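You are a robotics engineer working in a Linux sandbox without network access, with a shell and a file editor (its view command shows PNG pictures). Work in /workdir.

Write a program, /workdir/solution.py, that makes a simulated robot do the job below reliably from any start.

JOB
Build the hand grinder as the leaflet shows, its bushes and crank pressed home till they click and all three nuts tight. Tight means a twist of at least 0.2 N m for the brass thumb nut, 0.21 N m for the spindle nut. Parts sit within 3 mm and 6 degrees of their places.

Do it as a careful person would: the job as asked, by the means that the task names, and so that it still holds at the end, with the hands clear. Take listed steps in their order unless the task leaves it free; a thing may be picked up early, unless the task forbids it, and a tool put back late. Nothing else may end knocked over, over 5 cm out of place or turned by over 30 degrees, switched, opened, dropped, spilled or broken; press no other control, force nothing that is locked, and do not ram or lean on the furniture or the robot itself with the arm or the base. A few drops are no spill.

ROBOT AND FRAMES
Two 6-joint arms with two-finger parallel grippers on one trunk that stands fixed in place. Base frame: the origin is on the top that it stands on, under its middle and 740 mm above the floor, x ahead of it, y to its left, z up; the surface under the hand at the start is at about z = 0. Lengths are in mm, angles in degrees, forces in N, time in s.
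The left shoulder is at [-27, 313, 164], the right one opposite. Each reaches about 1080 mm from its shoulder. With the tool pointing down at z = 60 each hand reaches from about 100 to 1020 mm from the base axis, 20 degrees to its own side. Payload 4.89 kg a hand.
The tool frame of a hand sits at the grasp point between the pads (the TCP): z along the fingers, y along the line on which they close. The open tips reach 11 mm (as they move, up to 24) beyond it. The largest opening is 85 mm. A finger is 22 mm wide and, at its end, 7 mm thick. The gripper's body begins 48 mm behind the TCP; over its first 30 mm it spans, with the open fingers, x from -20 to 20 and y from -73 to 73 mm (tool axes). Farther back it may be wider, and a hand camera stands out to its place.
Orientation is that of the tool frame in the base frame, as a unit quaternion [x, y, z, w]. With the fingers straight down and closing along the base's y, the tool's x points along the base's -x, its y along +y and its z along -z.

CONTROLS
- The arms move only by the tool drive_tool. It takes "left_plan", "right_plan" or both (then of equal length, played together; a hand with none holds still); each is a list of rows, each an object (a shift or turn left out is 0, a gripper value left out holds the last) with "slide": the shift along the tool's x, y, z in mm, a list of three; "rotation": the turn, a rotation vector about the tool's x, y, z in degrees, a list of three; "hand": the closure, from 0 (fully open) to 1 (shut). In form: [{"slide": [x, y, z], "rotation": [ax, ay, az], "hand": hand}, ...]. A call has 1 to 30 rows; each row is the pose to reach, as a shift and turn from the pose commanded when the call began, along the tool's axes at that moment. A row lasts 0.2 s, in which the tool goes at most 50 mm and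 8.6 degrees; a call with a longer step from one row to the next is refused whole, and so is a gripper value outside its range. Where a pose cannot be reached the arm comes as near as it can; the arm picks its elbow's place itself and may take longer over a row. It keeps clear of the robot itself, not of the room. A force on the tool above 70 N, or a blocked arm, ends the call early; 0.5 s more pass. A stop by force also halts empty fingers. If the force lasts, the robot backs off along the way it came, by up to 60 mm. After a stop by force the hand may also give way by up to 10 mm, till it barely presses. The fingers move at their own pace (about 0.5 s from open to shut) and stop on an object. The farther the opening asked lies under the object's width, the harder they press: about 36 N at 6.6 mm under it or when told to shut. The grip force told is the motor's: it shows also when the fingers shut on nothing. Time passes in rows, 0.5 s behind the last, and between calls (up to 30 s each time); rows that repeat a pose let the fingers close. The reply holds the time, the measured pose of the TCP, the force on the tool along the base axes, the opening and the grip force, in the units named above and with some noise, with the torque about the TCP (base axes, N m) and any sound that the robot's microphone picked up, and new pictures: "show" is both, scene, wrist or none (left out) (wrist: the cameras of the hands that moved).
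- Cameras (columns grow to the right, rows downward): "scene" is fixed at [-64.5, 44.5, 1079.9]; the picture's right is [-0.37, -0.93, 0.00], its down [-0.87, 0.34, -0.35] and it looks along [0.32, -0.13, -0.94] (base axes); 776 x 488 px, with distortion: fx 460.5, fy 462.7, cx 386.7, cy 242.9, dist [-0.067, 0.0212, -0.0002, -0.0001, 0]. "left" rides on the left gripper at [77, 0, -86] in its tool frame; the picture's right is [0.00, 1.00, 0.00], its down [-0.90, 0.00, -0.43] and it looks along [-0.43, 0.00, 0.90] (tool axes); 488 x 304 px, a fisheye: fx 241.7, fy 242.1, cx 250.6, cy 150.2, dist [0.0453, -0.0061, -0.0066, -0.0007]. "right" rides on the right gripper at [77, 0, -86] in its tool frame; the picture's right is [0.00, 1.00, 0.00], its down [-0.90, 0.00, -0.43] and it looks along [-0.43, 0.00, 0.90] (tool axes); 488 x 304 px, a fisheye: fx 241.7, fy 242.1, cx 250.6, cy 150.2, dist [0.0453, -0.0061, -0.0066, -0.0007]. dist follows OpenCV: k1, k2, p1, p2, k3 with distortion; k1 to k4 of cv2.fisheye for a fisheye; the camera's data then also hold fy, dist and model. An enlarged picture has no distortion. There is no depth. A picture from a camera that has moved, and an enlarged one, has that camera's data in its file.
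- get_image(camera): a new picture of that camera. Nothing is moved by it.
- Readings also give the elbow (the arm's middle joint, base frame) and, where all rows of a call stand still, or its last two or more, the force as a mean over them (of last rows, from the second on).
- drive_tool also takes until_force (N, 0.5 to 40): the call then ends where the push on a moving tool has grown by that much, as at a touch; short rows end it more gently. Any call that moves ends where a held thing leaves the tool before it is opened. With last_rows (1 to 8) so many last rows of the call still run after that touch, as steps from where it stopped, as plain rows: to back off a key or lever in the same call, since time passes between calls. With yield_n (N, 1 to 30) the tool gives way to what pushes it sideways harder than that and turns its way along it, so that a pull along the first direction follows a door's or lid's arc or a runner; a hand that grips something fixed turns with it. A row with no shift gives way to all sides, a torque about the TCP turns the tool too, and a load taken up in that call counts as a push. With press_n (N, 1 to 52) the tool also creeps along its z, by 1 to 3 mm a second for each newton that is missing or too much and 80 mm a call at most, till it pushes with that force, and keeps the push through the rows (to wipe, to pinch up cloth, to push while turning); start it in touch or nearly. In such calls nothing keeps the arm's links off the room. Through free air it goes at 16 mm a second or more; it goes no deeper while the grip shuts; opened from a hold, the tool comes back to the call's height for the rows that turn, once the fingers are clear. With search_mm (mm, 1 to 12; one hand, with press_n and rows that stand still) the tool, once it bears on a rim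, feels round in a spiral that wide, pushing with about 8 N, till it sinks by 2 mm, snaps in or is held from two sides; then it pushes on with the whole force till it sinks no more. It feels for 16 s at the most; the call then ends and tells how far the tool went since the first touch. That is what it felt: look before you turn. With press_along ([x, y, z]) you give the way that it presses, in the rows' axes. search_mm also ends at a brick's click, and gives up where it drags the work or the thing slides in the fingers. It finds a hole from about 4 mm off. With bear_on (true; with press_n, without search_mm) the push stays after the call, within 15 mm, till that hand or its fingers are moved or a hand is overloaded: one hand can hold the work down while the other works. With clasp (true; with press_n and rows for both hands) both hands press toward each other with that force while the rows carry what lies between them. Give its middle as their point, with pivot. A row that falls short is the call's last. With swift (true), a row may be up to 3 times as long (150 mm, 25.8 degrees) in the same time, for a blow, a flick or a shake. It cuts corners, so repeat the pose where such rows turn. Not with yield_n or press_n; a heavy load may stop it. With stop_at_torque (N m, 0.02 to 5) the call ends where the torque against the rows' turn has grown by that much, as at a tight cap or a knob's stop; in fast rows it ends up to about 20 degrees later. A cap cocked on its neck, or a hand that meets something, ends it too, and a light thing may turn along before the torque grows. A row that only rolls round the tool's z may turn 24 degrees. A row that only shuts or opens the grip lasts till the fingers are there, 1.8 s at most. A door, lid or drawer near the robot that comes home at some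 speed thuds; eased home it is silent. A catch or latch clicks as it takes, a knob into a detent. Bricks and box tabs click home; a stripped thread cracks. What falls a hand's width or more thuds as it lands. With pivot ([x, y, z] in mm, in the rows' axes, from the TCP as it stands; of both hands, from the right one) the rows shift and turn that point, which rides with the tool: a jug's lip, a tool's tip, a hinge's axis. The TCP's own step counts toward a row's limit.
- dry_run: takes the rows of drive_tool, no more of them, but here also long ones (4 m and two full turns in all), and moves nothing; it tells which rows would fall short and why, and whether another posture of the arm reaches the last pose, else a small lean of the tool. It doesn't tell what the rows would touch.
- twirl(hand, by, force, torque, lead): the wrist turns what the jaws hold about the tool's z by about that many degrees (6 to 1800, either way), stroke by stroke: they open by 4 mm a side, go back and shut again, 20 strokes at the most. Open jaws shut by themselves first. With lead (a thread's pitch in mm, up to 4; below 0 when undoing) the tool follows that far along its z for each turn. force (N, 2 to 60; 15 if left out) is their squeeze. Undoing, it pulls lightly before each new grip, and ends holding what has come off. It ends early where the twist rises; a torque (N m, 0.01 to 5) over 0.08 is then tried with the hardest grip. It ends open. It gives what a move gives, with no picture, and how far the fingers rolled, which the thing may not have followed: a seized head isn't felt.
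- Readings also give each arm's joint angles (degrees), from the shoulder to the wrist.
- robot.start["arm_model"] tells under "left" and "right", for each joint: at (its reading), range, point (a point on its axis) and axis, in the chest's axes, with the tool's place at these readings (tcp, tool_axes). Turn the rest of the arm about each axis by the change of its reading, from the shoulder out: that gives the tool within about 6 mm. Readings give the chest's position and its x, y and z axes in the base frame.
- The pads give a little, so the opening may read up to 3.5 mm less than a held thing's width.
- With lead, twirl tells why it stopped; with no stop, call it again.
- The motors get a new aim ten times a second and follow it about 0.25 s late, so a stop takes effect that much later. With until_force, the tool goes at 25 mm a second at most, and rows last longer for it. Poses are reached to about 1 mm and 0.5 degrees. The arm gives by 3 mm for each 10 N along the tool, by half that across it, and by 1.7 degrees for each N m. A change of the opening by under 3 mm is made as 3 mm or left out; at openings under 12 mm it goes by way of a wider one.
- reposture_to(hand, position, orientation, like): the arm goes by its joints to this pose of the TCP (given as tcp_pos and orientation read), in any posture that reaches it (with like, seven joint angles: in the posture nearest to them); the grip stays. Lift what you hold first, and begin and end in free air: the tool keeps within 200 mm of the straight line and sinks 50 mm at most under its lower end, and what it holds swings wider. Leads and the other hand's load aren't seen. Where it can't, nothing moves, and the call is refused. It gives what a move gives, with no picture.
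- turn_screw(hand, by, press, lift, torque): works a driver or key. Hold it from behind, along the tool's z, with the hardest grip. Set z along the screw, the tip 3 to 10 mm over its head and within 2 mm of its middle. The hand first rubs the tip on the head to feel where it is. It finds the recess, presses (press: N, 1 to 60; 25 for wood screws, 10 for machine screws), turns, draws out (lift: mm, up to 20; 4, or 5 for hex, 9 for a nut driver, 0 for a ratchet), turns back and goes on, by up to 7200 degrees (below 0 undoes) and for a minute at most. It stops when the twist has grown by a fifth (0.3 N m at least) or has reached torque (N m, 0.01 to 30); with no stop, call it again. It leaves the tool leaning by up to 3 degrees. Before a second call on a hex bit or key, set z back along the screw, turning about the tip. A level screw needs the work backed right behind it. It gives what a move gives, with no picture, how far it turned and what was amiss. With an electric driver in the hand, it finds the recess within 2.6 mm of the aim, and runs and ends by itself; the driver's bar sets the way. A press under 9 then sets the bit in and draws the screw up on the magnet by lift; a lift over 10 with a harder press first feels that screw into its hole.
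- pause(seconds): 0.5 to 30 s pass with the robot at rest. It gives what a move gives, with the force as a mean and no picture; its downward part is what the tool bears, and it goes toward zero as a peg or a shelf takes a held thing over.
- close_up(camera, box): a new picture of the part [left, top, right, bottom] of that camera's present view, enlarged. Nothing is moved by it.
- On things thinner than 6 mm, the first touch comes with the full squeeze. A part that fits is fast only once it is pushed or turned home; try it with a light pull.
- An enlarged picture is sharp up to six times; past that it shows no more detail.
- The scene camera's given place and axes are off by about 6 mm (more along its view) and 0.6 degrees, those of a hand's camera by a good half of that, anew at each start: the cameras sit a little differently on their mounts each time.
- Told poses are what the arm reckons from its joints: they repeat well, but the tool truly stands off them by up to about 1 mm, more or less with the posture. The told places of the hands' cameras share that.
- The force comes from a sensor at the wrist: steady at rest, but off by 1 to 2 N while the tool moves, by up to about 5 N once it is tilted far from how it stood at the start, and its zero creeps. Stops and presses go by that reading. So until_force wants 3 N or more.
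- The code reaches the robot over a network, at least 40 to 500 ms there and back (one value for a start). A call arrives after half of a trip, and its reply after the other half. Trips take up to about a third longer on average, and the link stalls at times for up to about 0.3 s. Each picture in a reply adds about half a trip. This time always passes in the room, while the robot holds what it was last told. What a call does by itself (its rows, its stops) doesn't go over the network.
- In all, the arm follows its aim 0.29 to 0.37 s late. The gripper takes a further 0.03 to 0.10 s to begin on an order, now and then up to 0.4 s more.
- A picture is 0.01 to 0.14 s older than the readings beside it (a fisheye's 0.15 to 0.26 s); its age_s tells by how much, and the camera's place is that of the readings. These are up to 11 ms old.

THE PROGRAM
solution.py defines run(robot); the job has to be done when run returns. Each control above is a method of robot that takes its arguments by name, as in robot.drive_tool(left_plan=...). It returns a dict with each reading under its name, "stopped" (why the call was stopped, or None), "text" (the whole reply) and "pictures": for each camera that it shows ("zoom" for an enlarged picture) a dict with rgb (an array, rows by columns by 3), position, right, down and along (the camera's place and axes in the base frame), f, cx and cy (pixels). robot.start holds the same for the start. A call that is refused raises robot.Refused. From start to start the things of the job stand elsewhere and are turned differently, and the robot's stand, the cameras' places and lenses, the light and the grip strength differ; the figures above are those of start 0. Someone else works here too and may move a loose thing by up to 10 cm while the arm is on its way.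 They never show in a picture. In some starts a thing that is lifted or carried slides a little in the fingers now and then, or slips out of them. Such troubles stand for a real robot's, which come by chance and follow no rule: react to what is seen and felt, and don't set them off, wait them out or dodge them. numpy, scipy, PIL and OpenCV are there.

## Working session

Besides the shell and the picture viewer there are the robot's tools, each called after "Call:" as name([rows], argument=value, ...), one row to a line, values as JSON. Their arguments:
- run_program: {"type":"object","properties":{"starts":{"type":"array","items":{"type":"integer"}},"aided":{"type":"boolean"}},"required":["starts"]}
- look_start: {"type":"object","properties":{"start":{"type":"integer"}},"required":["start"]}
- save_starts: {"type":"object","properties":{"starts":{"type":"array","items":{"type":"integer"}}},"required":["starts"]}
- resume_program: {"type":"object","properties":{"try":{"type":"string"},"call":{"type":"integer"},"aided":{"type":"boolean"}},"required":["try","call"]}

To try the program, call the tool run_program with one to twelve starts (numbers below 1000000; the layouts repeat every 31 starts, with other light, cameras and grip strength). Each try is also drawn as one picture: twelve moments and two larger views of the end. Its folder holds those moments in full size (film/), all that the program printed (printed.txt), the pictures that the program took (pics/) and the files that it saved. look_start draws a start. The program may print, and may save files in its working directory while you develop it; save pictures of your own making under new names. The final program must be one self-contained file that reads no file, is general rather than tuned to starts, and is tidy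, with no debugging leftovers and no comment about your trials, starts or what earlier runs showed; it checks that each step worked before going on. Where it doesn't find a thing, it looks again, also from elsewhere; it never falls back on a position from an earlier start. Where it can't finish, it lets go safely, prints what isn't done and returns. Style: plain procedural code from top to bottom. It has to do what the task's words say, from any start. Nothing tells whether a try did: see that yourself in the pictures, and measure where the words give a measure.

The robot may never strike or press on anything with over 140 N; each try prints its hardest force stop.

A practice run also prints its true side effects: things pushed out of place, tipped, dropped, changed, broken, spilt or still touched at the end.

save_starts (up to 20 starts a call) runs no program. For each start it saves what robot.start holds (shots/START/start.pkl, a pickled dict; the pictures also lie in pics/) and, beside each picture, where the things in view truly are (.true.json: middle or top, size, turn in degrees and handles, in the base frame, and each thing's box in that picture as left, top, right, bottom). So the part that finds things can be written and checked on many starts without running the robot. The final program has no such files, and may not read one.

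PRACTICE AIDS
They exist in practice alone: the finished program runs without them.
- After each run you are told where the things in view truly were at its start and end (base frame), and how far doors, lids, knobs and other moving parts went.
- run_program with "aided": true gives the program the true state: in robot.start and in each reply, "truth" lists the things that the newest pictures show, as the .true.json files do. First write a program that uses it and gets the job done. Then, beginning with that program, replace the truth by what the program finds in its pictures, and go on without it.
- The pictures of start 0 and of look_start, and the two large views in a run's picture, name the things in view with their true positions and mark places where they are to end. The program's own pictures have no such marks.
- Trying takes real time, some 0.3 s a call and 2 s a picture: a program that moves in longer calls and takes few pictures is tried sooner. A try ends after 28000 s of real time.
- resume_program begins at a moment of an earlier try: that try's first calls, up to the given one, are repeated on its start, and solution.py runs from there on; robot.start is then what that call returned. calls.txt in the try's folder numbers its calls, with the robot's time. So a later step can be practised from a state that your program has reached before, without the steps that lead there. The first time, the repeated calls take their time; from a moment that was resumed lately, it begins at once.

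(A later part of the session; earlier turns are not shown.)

```bash
cd /workdir; cat src/70_steps.py
```

```text
# ------------------------------------------------------------------ the steps of the leaflet
# A seat tells how deep a part goes in, how much of that is left to press or screw, how far the part
# is turned to and fro to ease it in, and the turns that it may have on the bed.

SEATS = {
    "bush": (14, 13, 0, ANY), "pinion": (17, 0, 6, ANY), "double gear": (17, 0, 8, ANY), "drive gear": (17, 0, 8, ANY),
    "pillar": (83, 0, 6, ANY), "bridge": (61, 0, 0.3, (0, 180)), "thumb nut": (17, 7.5, 0, ANY),
    "flange": (49, 0, 6, ANY), "stone": (41, 0, 6, ANY), "tool rest": (47, 0, 1, (0, 180)),
    "crank": (15, 13, 0, (180,)), "spindle nut": (17, 7.5, 0, ANY),
}
STEPS = [
    ("bush", (46, 0, 15)), ("bush", (0, 0, 15)), ("bush", (-46, 0, 15)), ("pinion", (46, 0, 20.2)),
    ("double gear", (0, 0, 20.2)), ("pillar", (92, 0, 14.4)), ("pillar", (-92, 0, 14.4)),
    ("drive gear", (-46, 0, 20.2)), ("bridge", (0, 0, 70.6)), ("thumb nut", (92, 0, 80.8)),
    ("thumb nut", (-92, 0, 80.8)), ("flange", (46, 0, 83)), ("stone", (46, 0, 91)), ("flange", (46, 0, 107.3)),
    ("spindle nut", (46, 0, 115.3)), ("tool rest", (46, -44, 14.6)), ("crank", (-46, 0, 98)),
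]
TO_DO = []
TIGHT = 0.4  # N m
LEAD, STROKE = 1.25, 30.0


def can_carry(robot, part, plan):
    """Whether the robot has nothing against the way that a part is to go once it is gripped."""
    hand, ends, rise, tool = plan["hand"], plan["ends"], plan["rise"], part["pose"] @ plan["grip"]
    lifted, load = frame(plan["lift"]) @ tool, (part, inverse(plan["grip"]))
    if reachable(robot, hand, [tool, lifted]):
        for _, k in islice(ranked(hand, ends, plan["width"] + 7, standing(part), plan["back"], rise), 5):
            poses = route(hand, lifted, raised(ends[k], rise), plan["width"], load)
            if poses is None or reachable(robot, hand, [lifted, *poses, ends[k]]):
                return True
    return False


def take(robot, part, plan):
    """Grips a part as planned, if it is still there; tells whether the hand holds it."""
    hand, width = plan["hand"], plan["width"]
    arm, part["pose"] = ARMS[hand], plan["pose"]
    make_way(robot, hand, [part["pose"][:3, 3], plan["seats"][0][:3, 3]])
    if not is_calibrated(hand):
        calibrate(robot, hand, part)
    set_gap(robot, hand, plan["gap"])
    if not travel(robot, hand, backed(part["pose"] @ plan["grip"], plan["back"])) or not can_carry(robot, part, plan):
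        return False
    middle, radius = bulk(part)
    give = (1.5, 1.5, 0.1, 0.01, 0.01, 0.01 if part["name"] in ROUND else 1.5)
    if measure([look(robot, hand, middle, radius + 10)], part, 3, give) < 0.45:
        part["pose"] = plan["pose"]
        return False
    goal = part["pose"] @ plan["grip"]
    go_straight(robot, hand, backed(goal, plan["back"] - 12))
    if not go_straight(robot, hand, goal, 5, until_force=8) or apart(arm["tool"], goal)[0] < 1.5:
        set_gap(robot, hand, 0, 4)
        if -5 < arm["gap"] - width < 2.5:
            arm["load"] = part, inverse(arm["tool"]) @ part["pose"]
            return True
    let_go(robot, hand, plan["gap"], plan["back"])
    return False


def let_go(robot, hand, gap, back):
    arm = ARMS[hand]
    arm["load"] = None
    set_gap(robot, hand, gap)
    go_straight(robot, hand, backed(arm["aim"], back), 15)


def refit_load(robot, hand, side_views=()):
    """Sees how the part sits in the fingers, in which it may have slid; tells whether that is clear."""
    arm = ARMS[hand]
    part, axes = arm["load"][0], arm["tool"][:3, :3]
    middle, radius = bulk(part)
    views = [*side_views, look(robot, hand, middle, radius + 15)]
    shape, others, fits = part["shape"], neighbours(part), []
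    for reach, turn in ((0, 0), (24, 0), (24, -10), (24, 10), (24, -22), (24, 22), (24, -36), (24, 36)):
        pose = arm["tool"] @ frame((0, 0, 15), (0, turn, 0)) @ frame((0, 0, -15)) @ arm["load"][1]
        give = (3, 0.6, 3, 0.3, 8, 1) if reach else (1, 0.6, 0.4, 0.3, 1, 1)
        part["pose"] = slide_to_edges(views[0], shape, pose, axes.T[[0, 2]], reach, others) if reach else pose
        for _ in range(2):
            read_teeth(views, part, others)
            part["pose"] = fit(views, shape, part["pose"], np.array(give), axes, others)
        agreed = np.mean([support(view, shape, part["pose"], others) for view in views])
        fits.append((agreed - 0.025 * bool(reach) - abs(turn) / 500, part["pose"]))
        if len(fits) > 1 and max(agreed for agreed, _ in fits) > 0.75:
            break
    agreed, part["pose"] = max(fits, key=lambda fitted: fitted[0])
    read_teeth(views, part, others)
    arm["load"] = part, inverse(arm["tool"]) @ part["pose"]
    return agreed > 0.35


def locate_bed(robot, hand, spot):
    """Measures the bed anew from where the hand is; gives the view, or None if the bed isn't there."""
    bed, other = named("bed")[0], ARMS[OTHER[hand]]
    view, before = look(robot, hand, spot, 110), bed["pose"]
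    view["blockers"] += [(hand_shape(other["gap"]) + WRIST_SHAPE, other["tool"])] * bool(other["load"])
    for reach in (0, 14):
        bed["pose"] = raised(before, -before[2, 3])
        if measure([view], bed, reach, (2, 2, 0.3, 0.01, 0.01, 1.5)) > 0.45:
            return view
    bed["pose"] = before
    return None


def look_from_side(robot, hand):
    """A view of a hand's load from the other hand, set right by the bed in it; in a list that may be empty."""
    arm, bed = ARMS[hand], named("bed")[0]
    part, known_pose = arm["load"][0], bed["pose"]
    middle, points = bulk(part)[0], apply(arm["load"][1], part_skin(part["name"])[::3])

    def worth(tool):
        eye = (inverse(arm["tool"]) @ tool @ CAMERA_MOUNT)[:3, 3]
        shown = ~hidden(hand_shape(arm["gap"]) + WRIST_SHAPE, points, eye)
        return shown.mean() ** 2 * size(np.cross(eye, CAMERA_MOUNT[:3, 3])) / size(eye) ** 1.5

    tools = [viewpoint(middle, far, yaw, slant, 14)
             for far, yaw, slant in product((240, 320), range(0, 360, 20), (65, 45))]
    view = (go_to_one(robot, OTHER[hand], sorted(tools, key=worth, reverse=True))
            and locate_bed(robot, OTHER[hand], middle * (1, 1, 0.7)))
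    make_way(robot, hand, [middle])
    if not view:
        return []
    view["pose"], bed["pose"] = known_pose @ inverse(bed["pose"]) @ view["pose"], known_pose
    return [view]


def seek_bed(robot):
    """Finds the bed again after it has been moved."""
    bed = named("bed")[0]
    views = watch(robot, bench_points(bed["pose"][:3, 3], 200, 40), 380, least=3)
    found = find_bed(views)
    if not found:
        raise Trouble("the bed isn't found")
    bed["pose"] = found["pose"]
    measure(views, bed, 6, (4, 4, 0.1, 0.01, 0.01, 4))


def bring(robot, hand, seats, back, rise):
    """Carries the load to above one of the seats; gives that seat's number, or None."""
    arm = ARMS[hand]
    tools = [seat @ inverse(arm["load"][1]) for seat in seats]
    for _, k in islice(ranked(hand, tools, arm["gap"] + 6, standing(), back, rise), 5):
        if travel(robot, hand, raised(tools[k], rise)):
            return k
    return None


def sink(robot, hand, goal, force):
    """Lowers the load toward the goal till it bears on something; gives how much of the way is left."""
    arm = ARMS[hand]
    go_straight(robot, hand, raised(goal, min(arm["aim"][2, 3] - goal[2, 3], 12)), 4.5, until_force=force) \
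        or go_straight(robot, hand, raised(goal, -2.5), 3, until_force=force)
    return arm["tool"][2, 3] - goal[2, 3]


def set_down(robot, hand, back, places):
    """Puts the load down on the first of these places that can be reached, and lets go of it."""
    arm = ARMS[hand]

    def feasible(place):
        return raised(place, max(4 - lowest(place @ inverse(arm["load"][1]), arm["gap"]), 0))

    k = bring(robot, hand, [feasible(place) for place in places], back, 30)
    if k is None:
        return False
    refit_load(robot, hand)
    goal = feasible(places[k]) @ inverse(arm["load"][1])
    go_straight(robot, hand, raised(goal, 12), 15)
    sink(robot, hand, goal, 4)
    let_go(robot, hand, arm["gap"] + 12, back)
    return True


def insert(robot, hand, place, back):
    """Lowers the load into its place on the bed and eases it in; gives the seat, or None if it isn't in."""
    arm, bed = ARMS[hand], named("bed")[0]
    part = arm["load"][0]
    depth, rest, wiggle, turns = SEATS[part["name"]]
    depth = min(depth, 131 - place[2])
    seats = [frame(place, (0, 0, turn)) for turn in turns]
    for attempt in range(4):
        k = bring(robot, hand, [bed["pose"] @ seat for seat in seats], back, depth + 12)
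        if k is None:
            return None
        if not locate_bed(robot, hand, apply(bed["pose"], place)):
            seek_bed(robot)
            continue
        held = arm["load"][1]
        if attempt or tilt_of(arm["tool"]) < 150 or not refit_load(robot, hand) or max(apart(held, arm["load"][1])) > 5:
            arm["load"], part["pose"] = (part, held), arm["tool"] @ held
            if not refit_load(robot, hand, look_from_side(robot, hand)):
                continue
        goal = bed["pose"] @ seats[k] @ inverse(arm["load"][1])
        if arm_room(hand, goal) < 0 or hand_points(goal, arm["gap"])[:, 2].min() < 1:
            continue
        go_straight(robot, hand, raised(goal, max(depth + 4, arm["aim"][2, 3] - goal[2, 3] - 8)), 15)
        left = sink(robot, hand, goal, 4 if "nut" in part["name"] else 8)
        if attempt and left > depth - 1:
            drive(robot, hand, [{}] * 3, press_n=8, search_mm=4, press_along=(-arm["aim"][2, :3]).tolist())
            goal[:2, 3] = arm["aim"][:2, 3]
            left = sink(robot, hand, goal, 4)
        for push in (4, 6, 8, 10):
            if left < rest + 1.2 or left > depth - 1:
                break
            axis = apply(bed["pose"], place)
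            poses = [frame(axis, (0, 0, wiggle * share * push / 4)) @ frame(-axis) @ arm["aim"]
                     for share in (0.35, 0.7, 0.35, 0, -0.35, -0.7, -0.35, 0, 0, 0)]
            drive(robot, hand, rows_to(hand, poses), press_n=push, press_along=(-arm["aim"][2, :3]).tolist())
            left = arm["tool"][2, 3] - goal[2, 3]
        threadless = "nut" in part["name"] and left < 2
        if left < min(rest + 2, depth - 1) and not threadless:
            return seats[k]
        go_straight(robot, hand, raised(goal, depth + 12), 8)
        if threadless:
            arm["load"] = part, arm["load"][1] @ upside_down(part["name"])
            part["pose"] = arm["tool"] @ arm["load"][1]
            return None
    return None


def height_over(robot, hand, part, seat):
    """How far above its seat a part stands, as the hand's camera sees it; infinite if it isn't there."""
    bed, before = named("bed")[0], part["pose"]
    view = locate_bed(robot, hand, apply(bed["pose"] @ seat, top_of(part["name"]) / 2 * UP))
    if view:
        place, fits = bed["pose"] @ seat, []
        for rise in (1, 8, 15):
            part["pose"] = slide_to_edges(view, part["shape"], raised(place, rise), [UP, 0 * UP], 4, neighbours(part))
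            give = (0.3, 0.3, 2, 0.5, 0.5, 0.01 if part["name"] in ROUND else 3)
            fits.append((measure([view], part, 0, give), part["pose"]))
        agreed, part["pose"] = max(fits, key=lambda fitted: fitted[0])
        if agreed > 0.45:
            return part["pose"][2, 3] - place[2, 3]
    part["pose"] = before
    return np.inf


def sits(robot, hand, part, seat, limit, views=1):
    """Whether so many views, from up to three sides, show a part no higher than the limit above its seat."""
    for turn in (70, 140, None):
        views -= height_over(robot, hand, part, seat) < limit
        if not views:
            return True
        spot = apply(named("bed")[0]["pose"] @ seat, top_of(part["name"]) / 2 * UP)
        yaw = heading(-ARMS[hand]["aim"][:2, 0])
        if turn is None or not go_to_one(robot, hand, [
                viewpoint(spot, far, yaw + side * more, slant, 14)
                for slant, far, more, side in product((40, 25), (200, 260), (turn, 105), (1, -1))]):
            return False


def stand_over(robot, tools, gap, things, back):
    """Brings a hand, opened so far, to behind the best of these poses; gives the hand and the pose."""
    spots = [tools[0][:3, 3]]
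    options = [(cost + effort(hand, tools[k]) / 2, hand, tools[k]) for hand in SIDE if is_calibrated(hand)
               for cost, k in islice(ranked(hand, tools, gap, things, back, back, parking(OTHER[hand], spots)[0]), 8)]
    for _, hand, tool in sorted(options, key=lambda option: option[0])[:8]:
        make_way(robot, hand, spots)
        set_gap(robot, hand, gap)
        if travel(robot, hand, backed(tool, back)):
            return hand, tool
    raise Trouble("no hand gets to its place")


def press_home(robot, part, seat):
    """Presses a bush or the crank into its seat with the shut fingers; tells whether it clicked home."""
    for force in (35, 45):
        place = named("bed")[0]["pose"] @ seat
        tools = [pointing_down(place[:3, 3] + (22 + tip_reach(0)) * UP, yaw) for yaw in ANY]
        hand, tool = stand_over(robot, tools, 0, standing(part), max(part["pose"][2, 3] - place[2, 3], 0) + 8)
        reply = drive(robot, hand, [{}] * 12, press_n=force)
        high = ARMS[hand]["tool"][2, 3] - tool[2, 3]
        go_straight(robot, hand, raised(tool, 40))
        if abs(high) < (2.5 if "heard" in reply["text"] else 0.9 if force > 40 else 0):
            return True
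    return False


def twirl_down(robot, hand, lowest_tool, squeeze):
    """Turns the nut between the fingers till it is tight or sinks no more; tells whether it is tight."""
    arm = ARMS[hand]
    for _ in range(5):
        before = arm["tool"][2, 3]
        turn = float(np.clip((before - lowest_tool) * 360 / LEAD, 180, 1800))
        told = take_readings(robot.twirl(hand=hand, by=turn, force=squeeze, torque=TIGHT, lead=LEAD))["text"]
        arm["aim"] = arm["tool"]
        if "stopped" in told or before - arm["tool"][2, 3] < 0.3 or arm["tool"][2, 3] < lowest_tool:
            break
    slipped_at = re.search(r"at about ([\d.]+) N m", told)
    return "rose to the torque" in told or bool(slipped_at) and float(slipped_at[1]) > 0.7 * TIGHT


def between_arms(hand, tool, other):
    """The least distance between the links of an arm and the links and the hand of the other."""
    mine, others = links(hand, posture(hand, tool)), links(OTHER[hand], posture(OTHER[hand], other))
    others = np.vstack([others, np.c_[hand_points(other, 60)[::12], np.zeros(len(hand_skin(60)[::12]))]])
    return (cdist(mine[:, :3], others[:, :3]) - mine[:, 3:] - others[:, 3]).min()


def stone_holds(nut, gap, step):
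    """Ways for a hand to turn the nut while the other grips the stone from the side: hand and both poses."""
    stone, things, options = named("bed")[0]["pose"] @ frame(dict(STEPS)["stone"]), standing(), []
    strokes = [frame(turn=(0, 0, turn)) for turn in np.linspace(0, STROKE, 4)]
    for hand in filter(is_calibrated, SIDE):
        holder, away, holds = OTHER[hand], parking(OTHER[hand], [stone[:3, 3]])[0], []
        tools = [tool for tool in (nut @ frame(turn=(0, 0, yaw)) for yaw in ANY)
                 if min(arm_room(hand, pose, away) for pose in (tool, tool @ strokes[-1], backed(tool, 130))) > 0]
        for yaw, pitch in product(range(0, 360, step), (-76, -69, -62, -55, 76, 90)) if tools else ():
            side = stone @ frame(turn=(0, 0, yaw)) @ grip_pose(6, 56, pitch, 7.5)
            free = min(arm_room(holder, backed(side, far), backed(nut, 200)) for far in (0, 70))
            if free > 0:
                room = min(room_at(hand_points(backed(side, far), 68), 0, things) for far in (0, 20, 40, 70))
                holds += [(150 / (room + 1) + 150 / (free + 8), side)] if room > 1.5 else []
        for cost, side in sorted(holds, key=lambda option: option[0])[:20]:
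            pairs = []
            for tool in tools:
                free = min(between_arms(hand, tool, side), between_arms(holder, side, tool), AMPLE + 10) - 10
                if free > 0 and min(arm_room(holder, backed(side, 70), backed(tool, 130)),
                                    arm_room(hand, backed(tool, 130), backed(side, 70))) > 0:
                    swept = [new_thing("hand", tool @ stroke, hand_shape(gap) + WRIST_SHAPE) for stroke in strokes]
                    room = room_at(hand_points(side, 62), 0, swept)
                    pairs += [(cost + 150 / room + 150 / (free + 8), hand, tool, side)] if room > 3 else []
            options += sorted(pairs, key=lambda option: option[0])[:1]
    return [option[1:] for option in sorted(options, key=lambda option: option[0])]


def hold_stone(robot, hand, tool, side):
    """Brings a hand to above the nut and lets the other grip the stone; tells whether it holds it."""
    holder = OTHER[hand]
    make_way(robot, hand, [tool[:3, 3]])
    set_gap(robot, holder, 68)
    if not (travel(robot, hand, backed(tool, 130)) and travel(robot, holder, backed(side, 70))
            and reachable(robot, holder, line(ARMS[holder]["aim"], side, 10))):
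        return False
    go_straight(robot, holder, backed(side, 50))
    if not go_straight(robot, holder, side, 5, until_force=8):
        set_gap(robot, holder, 0, 4)
        if abs(ARMS[holder]["gap"] - 55) < 4 and reachable(robot, hand, line(ARMS[hand]["aim"], tool, 10)):
            return True
    let_go(robot, holder, 68, 70)
    return False


def wrench(robot, hand, tool, gap, lowest_tool):
    """Turns the nut in short strokes and feels the twist at the end of each; tells whether it is tight."""
    arm, turns, firm = ARMS[hand], np.linspace(0, STROKE, 7)[1:].tolist(), 0
    if go_straight(robot, hand, tool, 5, until_force=8):
        return False
    for _ in range(12 + int(max(tool[2, 3] - lowest_tool, 0) * 360 / STROKE / LEAD)):
        idle = arm["twist"]
        set_gap(robot, hand, 0, 4)
        drive(robot, hand, [{"rotation": [0, 0, turn]} for turn in turns + [STROKE] * 3])
        twist = arm["twist"] - idle
        set_gap(robot, hand, gap, 3)
        firm += twist > 0.7 * TIGHT
        if twist > TIGHT or firm > 1:
            return True
        down = STROKE * LEAD / 360 * bool(arm["tool"][2, 3] > lowest_tool)
        drive(robot, hand, [{"rotation": [0, 0, -turn], "slide": [0, 0, down]} for turn in turns + [STROKE] * 2])
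    return False


def tighten_held(robot, part, seat, grip, gap):
    """Tightens the nut on the spindle, which turns along unless its stone is held; tells whether it is tight."""
    place = named("bed")[0]["pose"] @ seat
    nut = raised(place, max(part["pose"][2, 3] - place[2, 3], 0)) @ grip
    for hand, tool, side in (option for step in (10, 3) for option in stone_holds(nut, gap, step)[:5]):
        set_gap(robot, hand, gap)
        if hold_stone(robot, hand, tool, side):
            go_straight(robot, hand, backed(tool, 24), 15)
            tight = wrench(robot, hand, tool, gap, (place @ grip)[2, 3])
            go_straight(robot, hand, backed(tool, 130), 15)
            let_go(robot, OTHER[hand], 68, 70)
            make_way(robot, hand, [place[:3, 3]])
            if tight:
                return hand
    raise Trouble("the spindle nut can't be tightened")


def tighten(robot, part, seat):
    """Screws a nut down; tells whether it is tight in its place."""
    width, bed = HOLDS[part["name"]][0]["width"], named("bed")[0]
    grip, on_spindle = grip_pose(8, width, 0), part["name"] == "spindle nut"
    for squeeze in range(15, 60, 7):
        place = raised(bed["pose"] @ seat, max(part["pose"][2, 3] - seat[2, 3], 0))
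        tools = [place @ frame(turn=(0, 0, yaw)) @ grip for yaw in ANY]
        hand, tool = stand_over(robot, tools, width + 8, standing(part), 24)
        if height_over(robot, hand, part, seat) < np.inf:
            tool = frame(part["pose"][:3, 3] - place[:3, 3]) @ tool
        go_straight(robot, hand, tool, 5, until_force=8)
        tight = twirl_down(robot, hand, (seat @ grip)[2, 3] - (0.5 if on_spindle else 2), squeeze)
        let_go(robot, hand, max(width + 8, ARMS[hand]["gap"]), 40)
        if on_spindle and sits(robot, hand, part, seat, 12):
            hand, tight = tighten_held(robot, part, seat, grip, width + 8), True
        if sits(robot, hand, part, seat, 2.5 if tight else 12) == tight:
            return tight
    if sits(robot, hand, part, seat, 4):
        raise Trouble(f"the {part['name']} doesn't get tight")
    return False


def build_in(part, seat):
    """Makes a part one with the bed."""
    bed = named("bed")[0]
    for prism in part["shape"]:
        ends = np.sort(apply(seat, [(*prism["at"], prism["low"]), (*prism["at"], prism["high"])])[:, 2])
        bed["shape"].append({**prism, "at": apply(seat, (*prism["at"], 0))[:2], "low": ends[0], "high": ends[1],
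                             "phase": prism["phase"] + heading(seat[:2, 0])})
    bed.pop("ball", None)
    forget(part)


def recover(robot, hand, seats, gap):
    """Looks for the part that has slipped out of a hand; gives its seat if it has fallen into that."""
    arm, bed = ARMS[hand], named("bed")[0]
    part, arm["load"] = arm["load"][0], None
    print(f"The {part['name']} has slipped out of the fingers.")
    set_gap(robot, hand, gap)
    go_straight(robot, hand, backed(arm["aim"], 50), 15)
    for seat in sorted(seats, key=lambda seat: sum(apart(bed["pose"] @ seat, part["pose"])))[:1]:
        above = size((bed["pose"] @ seat - part["pose"])[:2, 3]) < 12
        if above and sits(robot, hand, part, seat, SEATS[part["name"]][1] + 2.8, views=2):
            return seat
    forget(part)
    go_straight(robot, hand, raised(arm["aim"], max(140 - lowest(arm["aim"], 0), 0)))
    set_gap(robot, hand, 85)
    for radius in (130, 320, 900):
        if any(found["name"] == part["name"] for found in restock(robot, bulk(part)[0], radius, [part["name"]])):
            break
    return None


def move_neighbour(robot, part):
    """Takes away the nearest of the loose parts that may keep the fingers from this one."""
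    points = apply(part["pose"], part_skin(part["name"]))
    near = [(room_at(points, 25, [other]), other) for other in standing(part) if other["name"] in SEATS]
    room, other = min(near, key=lambda pair: pair[0], default=(AMPLE, None))
    other = room < AMPLE and inspect(robot, other)
    if other:
        put_in(robot, other, None, [])


def put_in(robot, part, place, spoilt):
    """Takes a part to its place, if any, or else to a better spot on the bench; gives the seat that it is in."""
    name, bed = part["name"], named("bed")[0]
    depth, rest, _, turns = SEATS[name]
    seats = [frame(place, (0, 0, turn)) for turn in turns if place]
    forget_doubles(part)
    direct = place and plan_move(part, [bed["pose"] @ seat for seat in seats], min(depth, 131 - place[2]) + 12, spoilt)
    plan = direct or plan_relay(part, spoilt)
    if plan is None:
        spoilt.clear()
        if place:
            move_neighbour(robot, part)
        restock(robot, bulk(part)[0], 130)
        return None
    hand, back, source = plan["hand"], plan["back"], plan["pose"] @ plan["grip"]
    spoilt.append((hand, source))
    try:
        if not take(robot, part, plan):
            return None
        go_straight(robot, hand, frame(plan["lift"]) @ ARMS[hand]["aim"], 8)
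        seat = insert(robot, hand, place, back) if direct else None
        if seat is not None:
            let_go(robot, hand, plan["width"] + 7, back + 10)
            return seat if sits(robot, hand, part, seat, rest + 2.8) else None
        places = free_places(part, resting(name, 180 * (part["pose"][2, 2] < -0.5), 0)) if direct else plan["seats"]
        if not set_down(robot, hand, back, places) and not set_down(robot, hand, back, [plan["pose"]]):
            if apart(ARMS[hand]["aim"], source)[0] > 70:
                raise Trouble(f"the {name} can't be put down")
            sink(robot, hand, source, 4)
            let_go(robot, hand, plan["gap"], back)
        return None
    except Slipped:
        spoilt.pop()
        return recover(robot, hand, seats, plan["width"] + 7)


def mount(robot, name, place):
    """Does one step: fetches a part, puts it in its place, makes it fast and checks it."""
    spoilt = []
    for _ in range(12):
        part = fetch(robot, name)
        seat = put_in(robot, part, place, spoilt)
        if seat is not None and (not SEATS[name][1] or (tighten if "nut" in name else press_home)(robot, part, seat)):
            build_in(part, seat)
            return
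        print(f"The {name} isn't in its place yet.")
    raise Trouble(f"the {name} doesn't go into its place")


# ------------------------------------------------------------------ making room for the shoulders


def shoulder_room(points):
    """How far points keep from the rings that the housings of the shoulders sweep."""
    out = np.array([np.linalg.norm((points - foot(hand))[:, :2], axis=1) for hand in SIDE])
    return np.hypot(out - HOUSING_ASIDE, points[:, 2] - SHOULDER).min() - HOUSING


def in_the_way():
    """The loose parts that keep an arm from swinging."""
    return [part for part in standing() if part["name"] in SEATS
            and shoulder_room(apply(part["pose"], part_skin(part["name"]))) < 0]


def clear_shoulders(robot):
    """Moves the loose parts that keep an arm from swinging to free spots; tells whether there were any."""
    spoilt, count = [], len(in_the_way())
    for attempt in range(3 * count):
        parts = in_the_way()
        part = parts and inspect(robot, parts[attempt % len(parts)])
        if any(part is other for other in in_the_way()):
            put_in(robot, part, None, spoilt)
    return count > 0


def shift_bed(robot):
    """Slides the bed a little by its socket if the grinder would keep an arm from swinging; tells whether it did."""
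    bed = named("bed")[0]
    grinder = np.vstack([apply(raised(frame(place, (0, 0, SEATS[name][3][0])), SEATS[name][1]), part_skin(name)[::3])
                         for name, place in STEPS if place[2] > 70])

    def room(move):
        beside = room_at(apply(bed["pose"] @ move, part_skin("bed")[::3]), 0, standing(bed) + [MAST, FEET])
        return min(shoulder_room(apply(bed["pose"] @ move, grinder)), beside - 3)

    if shoulder_room(apply(bed["pose"], grinder)) > 3:
        return False
    move = max((frame(shift, (0, 0, turn)) for shift in shift_grid(42, (0,), 7) for turn in (-20, 0, 20)),
               key=lambda move: room(move) - sum(apart(move, np.eye(4))) / 20)
    tools = [bed["pose"] @ frame((46, -44, 0), (0, 0, turn)) @ grip_pose(38, 22, pitch)
             for turn, pitch in product(range(0, 360, 90), (0, 25, -25))]
    hand, tool = stand_over(robot, tools, 36, standing(), 45)
    grip = inverse(bed["pose"]) @ tool
    if locate_bed(robot, hand, bed["pose"][:3, 3]):
        go_straight(robot, hand, backed(bed["pose"] @ grip, 32))
        if not go_straight(robot, hand, bed["pose"] @ grip, 5, until_force=8):
            set_gap(robot, hand, 0, 4)
            go_straight(robot, hand, raised(bed["pose"] @ move @ grip, 2), 4, until_force=38)
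            moved = ARMS[hand]["tool"] @ inverse(grip)
            bed["pose"] = frame(moved[:3, 3] * (1, 1, 0), (0, 0, heading(moved[:2, 0])))
        let_go(robot, hand, 36, 45)
    return True
```

```bash
cd /workdir; cp tmp/solution_v2.py tmp/solution_v2_backup.py; cat src/20_arm.py src/54_room.py src/90_run.py
```

```text
# ------------------------------------------------------------------ the hand and the arm

CAMERA_MOUNT = np.array([[0, -0.9026, -0.4305, 77], [1, 0, 0, 0], [0, -0.4305, 0.9026, -86], [0, 0, 0, 1.0]])
WRIST_SHAPE = [rod(38.5, -200, -98, "grey"), bar(13, 18, -124, -82, "grey", -43),
               bar(19, 15, -118, -83, "grey", 81), bar(15, 8, -128, -104, "grey", 52)]


def tip_reach(gap):
    """How far the finger tips stand beyond the tool point at this opening."""
    return np.sqrt(57.5 ** 2 - (gap / 2 - 5.7) ** 2) - 33.0


def hand_shape(gap):
    """The palm, fingers and links of a hand, in the tool frame."""
    tip, inner = tip_reach(gap), gap / 2
    shape = [bar(19, 20, -62, -48, "grey"), bar(19, 42, -100, -62, "grey")]
    for side in (-1, 1):
        shape += [bar(11, 3.5, tip - 37.5, tip, "grey", y=side * (inner + 3.5)),
                  bar(8, 3, tip - 40, tip - 6, "grey", y=side * (inner + 9.5)),
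                  bar(14, 9.5, tip - 44, tip - 37.5, "grey", y=side * (inner + 10.5))]
        for k in range(5):
            inside = inner + 1 + (6 - inner) * k / 4.5
            outside = inner + 33 + (38 - inner) * min(k / 3.5, 1) * (inner < 38)
            low, high = np.array([k + 1, k]) / 5 * (-50 - tip) + tip - 44
            shape.append(bar(15.5 if k == 0 else 19.5, (outside - inside) / 2, low, high, "grey",
                             y=side * (outside + inside) / 2))
    return shape


SIDE = {"left": 1, "right": -1}
OTHER = {"left": "right", "right": "left"}
SHOULDER, UPPER_ARM, FOREARM, WRIST_ASIDE, WRIST_AHEAD, TOOL_LENGTH = 164.0, 425.0, 392.0, 134.0, 100.0, 242.0
HOUSING, HOUSING_ASIDE = 90.0, 140.0  # a ball round the shoulder's housing, which swings low over the bench
BULKY = np.repeat([0, 58, 0], [31, 7, 6])  # the radii with which the links at the forearm's end keep off things


def foot(hand):
    return np.array([60.0, 420.0 * SIDE[hand], 0.0])


def pointing_down(position, yaw, pitch=0.0):
    """A tool pose whose camera looks toward yaw; a pitch of 25.5 makes it look straight down."""
    return frame(position, (0, 0, yaw)) @ frame(turn=(0, 180 + pitch, 0))


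def arm_axes(hand, swing):
    c, s = np.cos(np.radians(swing)), np.sin(np.radians(swing))
    return np.array([c, s, 0.0]), SIDE[hand] * np.array([s, -c, 0.0])


def posture(hand, tool):
    """The arm's swing, its wrist's reach and height, and the wrist's nod, lean and roll."""
    along = tool[:3, 2]
    wrist = tool[:3, 3] - TOOL_LENGTH * along - foot(hand)
    reach = np.sqrt(max(wrist[0] ** 2 + wrist[1] ** 2 - WRIST_ASIDE ** 2, 1.0))
    swing = wrap(heading(wrist) + SIDE[hand] * heading((reach, WRIST_ASIDE)))
    ahead, aside = arm_axes(hand, swing)
    nod = np.arctan2(-along @ ahead, -along[2])
    back = np.sin(nod) * UP - np.cos(nod) * ahead
    roll = heading((tool[:3, 0] @ back, -SIDE[hand] * np.cross(back, tool[:3, 0]) @ along))
    return np.array([swing, reach, wrist[2], np.degrees(nod), np.degrees(np.arcsin(along @ aside)), roll])


def tool_of(hand, stance):
    """The tool pose of a posture."""
    ahead, aside = arm_axes(hand, stance[0])
    nod, lean, roll = np.radians(stance[3:])
    back = np.sin(nod) * UP - np.cos(nod) * ahead
    along = -np.cos(lean) * (np.sin(nod) * ahead + np.cos(nod) * UP) + np.sin(lean) * aside
    across = np.cos(roll) * back - SIDE[hand] * np.sin(roll) * np.cross(along, back)
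    tool = np.eye(4)
    tool[:3, :3] = np.c_[across, np.cross(along, across), along]
    tool[:3, 3] = foot(hand) + stance[1] * ahead + WRIST_ASIDE * aside + stance[2] * UP + TOOL_LENGTH * along
    return tool


def joints(stance):
    """The angles of shoulder, elbow and first wrist joint in a posture, and the arm's stretch."""
    nod = np.radians(stance[3])
    out, up = stance[1] - WRIST_AHEAD * np.cos(nod), stance[2] - SHOULDER + WRIST_AHEAD * np.sin(nod)
    bend = np.arccos(np.clip((out ** 2 + up ** 2 - UPPER_ARM ** 2 - FOREARM ** 2) / (2 * UPPER_ARM * FOREARM), -1, 1))
    lift = np.arctan2(out, up) - np.arctan2(FOREARM * np.sin(bend), UPPER_ARM + FOREARM * np.cos(bend))
    return np.degrees(lift), np.degrees(bend), np.degrees(lift + bend - nod), np.hypot(out, up)


def links(hand, stance):
    """The arm as a chain of balls: rows of x, y, z, radius."""
    ahead, aside = arm_axes(hand, stance[0])
    lift, bend = np.radians(joints(stance)[:2])
    shoulder = foot(hand) + SHOULDER * UP
    elbow = shoulder + UPPER_ARM * (np.sin(lift) * ahead + np.cos(lift) * UP)
    fore = elbow + FOREARM * (np.sin(lift + bend) * ahead + np.cos(lift + bend) * UP)
    tool = tool_of(hand, stance)
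    wrist = tool[:3, 3] - TOOL_LENGTH * tool[:3, 2]
    pieces = [(foot(hand), shoulder, 62, 4), (shoulder, shoulder + 165 * aside, 60, 6),
              (shoulder + 138 * aside, elbow + 138 * aside, 56, 9), (elbow + 165 * aside, elbow, 60, 4),
              (elbow, fore, 44, 10), (fore - 20 * aside, fore + WRIST_ASIDE * aside, 42, 5),
              (fore + WRIST_ASIDE * aside, wrist, 42, 3), (wrist - 25 * tool[:3, 2], wrist + 60 * tool[:3, 2], 42, 3)]
    return np.vstack([np.c_[np.linspace(a, b, count), np.full(count, radius)] for a, b, radius, count in pieces])


# ------------------------------------------------------------------ the bench and what else stands on it

CELL = 4.0
BENCH = np.stack(np.meshgrid(np.arange(-120, 840, CELL), np.arange(-1400, 1400, CELL), [0], indexing="ij"), -1)[:, :, 0]
LEAF = [bar(143, 214, -30, 3, "paper")]
SAFE_REACH = 690.0  # the hands keep this side of it for as long as the wall isn't found
RACK = [bar(124, 35, 0, RACK_TOP, "wood"), bar(105, 5, RACK_TOP, 36, "wood")]


def seen_at(view, image, points):
    """What an image of a view holds at a grid of points; 0 outside it."""
    local = apply(inverse(view["pose"]), points)
    pixels = np.float32(local[..., :2] / np.maximum(local[..., 2:], 0.1) * view["f"] + view["centre"])
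    return cv2.remap(image, pixels[..., 0], pixels[..., 1], cv2.INTER_NEAREST)


def votes(views, points):
    """For each of a grid of points, how many views see wood there and how many something else."""
    labels = np.array([seen_at(view, view["left"], points) for view in views])
    other = (labels > LABELS.index("brown")).sum(0)
    return (labels > 0).sum(0) - other, other


def best_rectangle(evidence, half, yaws):
    """The place on the bench where a rectangle stands out most from its surroundings, and by how much."""
    steps = np.arange(-65, 66) * CELL
    grid, best = np.stack(np.meshgrid(steps, steps, [0], indexing="ij"), -1)[:, :, 0], (-np.inf, None)
    for yaw in yaws:
        outside = flat_distance(bar(*half, 0, 0, "wood"), apply(frame(turn=(0, 0, -yaw)), grid)[..., :2])
        inside, rim = (outside < 0) & (outside > -40), (outside > 2) & (outside < 20)
        scores = cv2.filter2D(np.float32(evidence), -1, inside / inside.sum() - rim / rim.sum(),
                              borderType=cv2.BORDER_CONSTANT)
        if scores.max() > best[0]:
            best = scores.max(), frame(BENCH.reshape(-1, 3)[scores.argmax()], (0, 0, yaw))
    return best


def find_wall(views):
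    """How far ahead the bench ends at the wall: the sharpest change of colour that runs all along it."""
    strip = BENCH[BENCH[:, 0, 0] > 640]
    change, count = 0, 50
    for view in views:
        light = np.log(seen_at(view, view["smooth"], strip) + 20)
        seen = seen_at(view, view["label"], strip) > 0
        seen = seen[2:] & seen[:-2]
        change += (np.minimum(np.linalg.norm(light[2:] - light[:-2], axis=2), 0.4) * seen).sum(1)
        count += seen.sum(1)
    peaks, sizes = find_peaks(change / count, prominence=0.01)
    return strip[1 + peaks[sizes["prominences"].argmax()], 0, 0] if len(peaks) else SAFE_REACH


def find_leaflet(views, middle):
    """The two leaves of the leaflet, or else a block over all the bench where it may stand."""
    wood, other = votes(views, BENCH)
    behind = (np.abs(BENCH[..., 1] - middle) < 550) & (BENCH[..., 0] > 400)
    covered = np.where(other > 2 * wood, 1, -np.sign(wood)) * behind
    score, pose = best_rectangle(covered, (97, 210), np.arange(-30, 30.1, 1.5))
    if score < 0.6:
        return [new_thing("unknown", frame((680, middle, 0)), [bar(100, 400, 0, 275, "paper")])]
    return [new_thing("leaflet", pose @ frame((48 * side, 0, 132), (0, 70 * side, 0)), LEAF) for side in (-1, 1)]


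def find_racks(views, middle):
    """The two wooden blocks, which are redder than the bench."""
    top = BENCH + (0, 0, RACK_TOP)
    labels = np.array([seen_at(view, view["label"], top) for view in views])
    plain = (labels > 0) & (labels <= LABELS.index("brown"))
    redness = sum(seen_at(view, view["redness"], top) * seen for view, seen in zip(views, plain))
    redness = np.clip(redness / ((labels > 0).sum(0) + 0.5), -0.01, 0.12)
    redness *= (np.abs(BENCH[..., 1] - middle) < 720) * (np.abs(BENCH[..., 0] - 350) < 310)
    racks = []
    for _ in range(2):
        yaw = heading(best_rectangle(redness, (120, 33), range(0, 180, 6))[1][:2, 0])
        score, pose = best_rectangle(redness, (120, 33), yaw + np.arange(-4, 4.1))
        racks += [new_thing("rack", pose, RACK)] * bool(score > 0.02)
        redness[flat_distance(RACK[0], apply(inverse(pose), BENCH)[..., :2]) < 15] = 0
    return racks


def find_clutter(views, within):
    """Boxes round whatever the views show on the bench that isn't accounted for."""
    grid = BENCH[::2, ::2]
    heights, filled = np.zeros(grid.shape[:2]), within(grid)
    for z in range(4, 280, 12):
        wood, other = votes(views, grid + (0, 0, z))
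        filled = filled & (other > 3 * wood) & (other > (z > 100))
        filled = cv2.morphologyEx(np.uint8(filled), cv2.MORPH_OPEN, np.ones((2, 2) if z > 4 else (3, 3))) > 0
        heights[filled] = z + 10
    count, labels = cv2.connectedComponents(np.uint8(heights > 0))
    boxes = []
    for patch in (labels == k for k in range(1, count)):
        middle, sides, yaw = cv2.minAreaRect(np.float32(grid[patch][:, :2] - CELL))
        box = bar(*np.divide(sides, 2) + 2 * CELL, 0, np.percentile(heights[patch], 85), "paper", corner=min(sides) / 4)
        boxes.append(new_thing("clutter", frame((*middle, 0), (0, 0, yaw)), [box]))
    return boxes


def clear_hands(robot):
    """Puts down what a hand still holds and parks both arms."""
    for hand, arm in ARMS.items():
        try:
            if arm["load"]:
                part = arm["load"][0]
                if not set_down(robot, hand, 40, free_places(part, resting(part["name"], 0, 0))):
                    sink(robot, hand, raised(arm["aim"], -lowest(arm["aim"], arm["gap"], arm["load"])), 4)
                    let_go(robot, hand, arm["gap"] + 12, 40)
            elif arm["grip"] > 10 and arm["gap"] > 3:
                let_go(robot, hand, arm["gap"] + 12, 70)
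        except Slipped:
            arm["load"] = None
    for hand in SIDE:
        make_way(robot, hand, [bed["pose"][:3, 3] for bed in named("bed")] or [np.array([300.0, 0, 0])])


def run(robot):
    wake(robot)
    TO_DO[:] = STEPS
    try:
        survey(robot, look_at_feet(robot))
        if shift_bed(robot) | clear_shoulders(robot):
            survey(robot)
        while TO_DO:
            clear_shoulders(robot)
            mount(robot, *TO_DO[0])
            TO_DO.pop(0)
        print("The grinder is built.")
    except Exception as trouble:
        print(f"Stopped: {trouble}. Not done: {', '.join(name for name, _ in TO_DO)}.")
    try:
        clear_hands(robot)
    except robot.Refused as refusal:
        print(f"The hands aren't clear: {refusal}")
```

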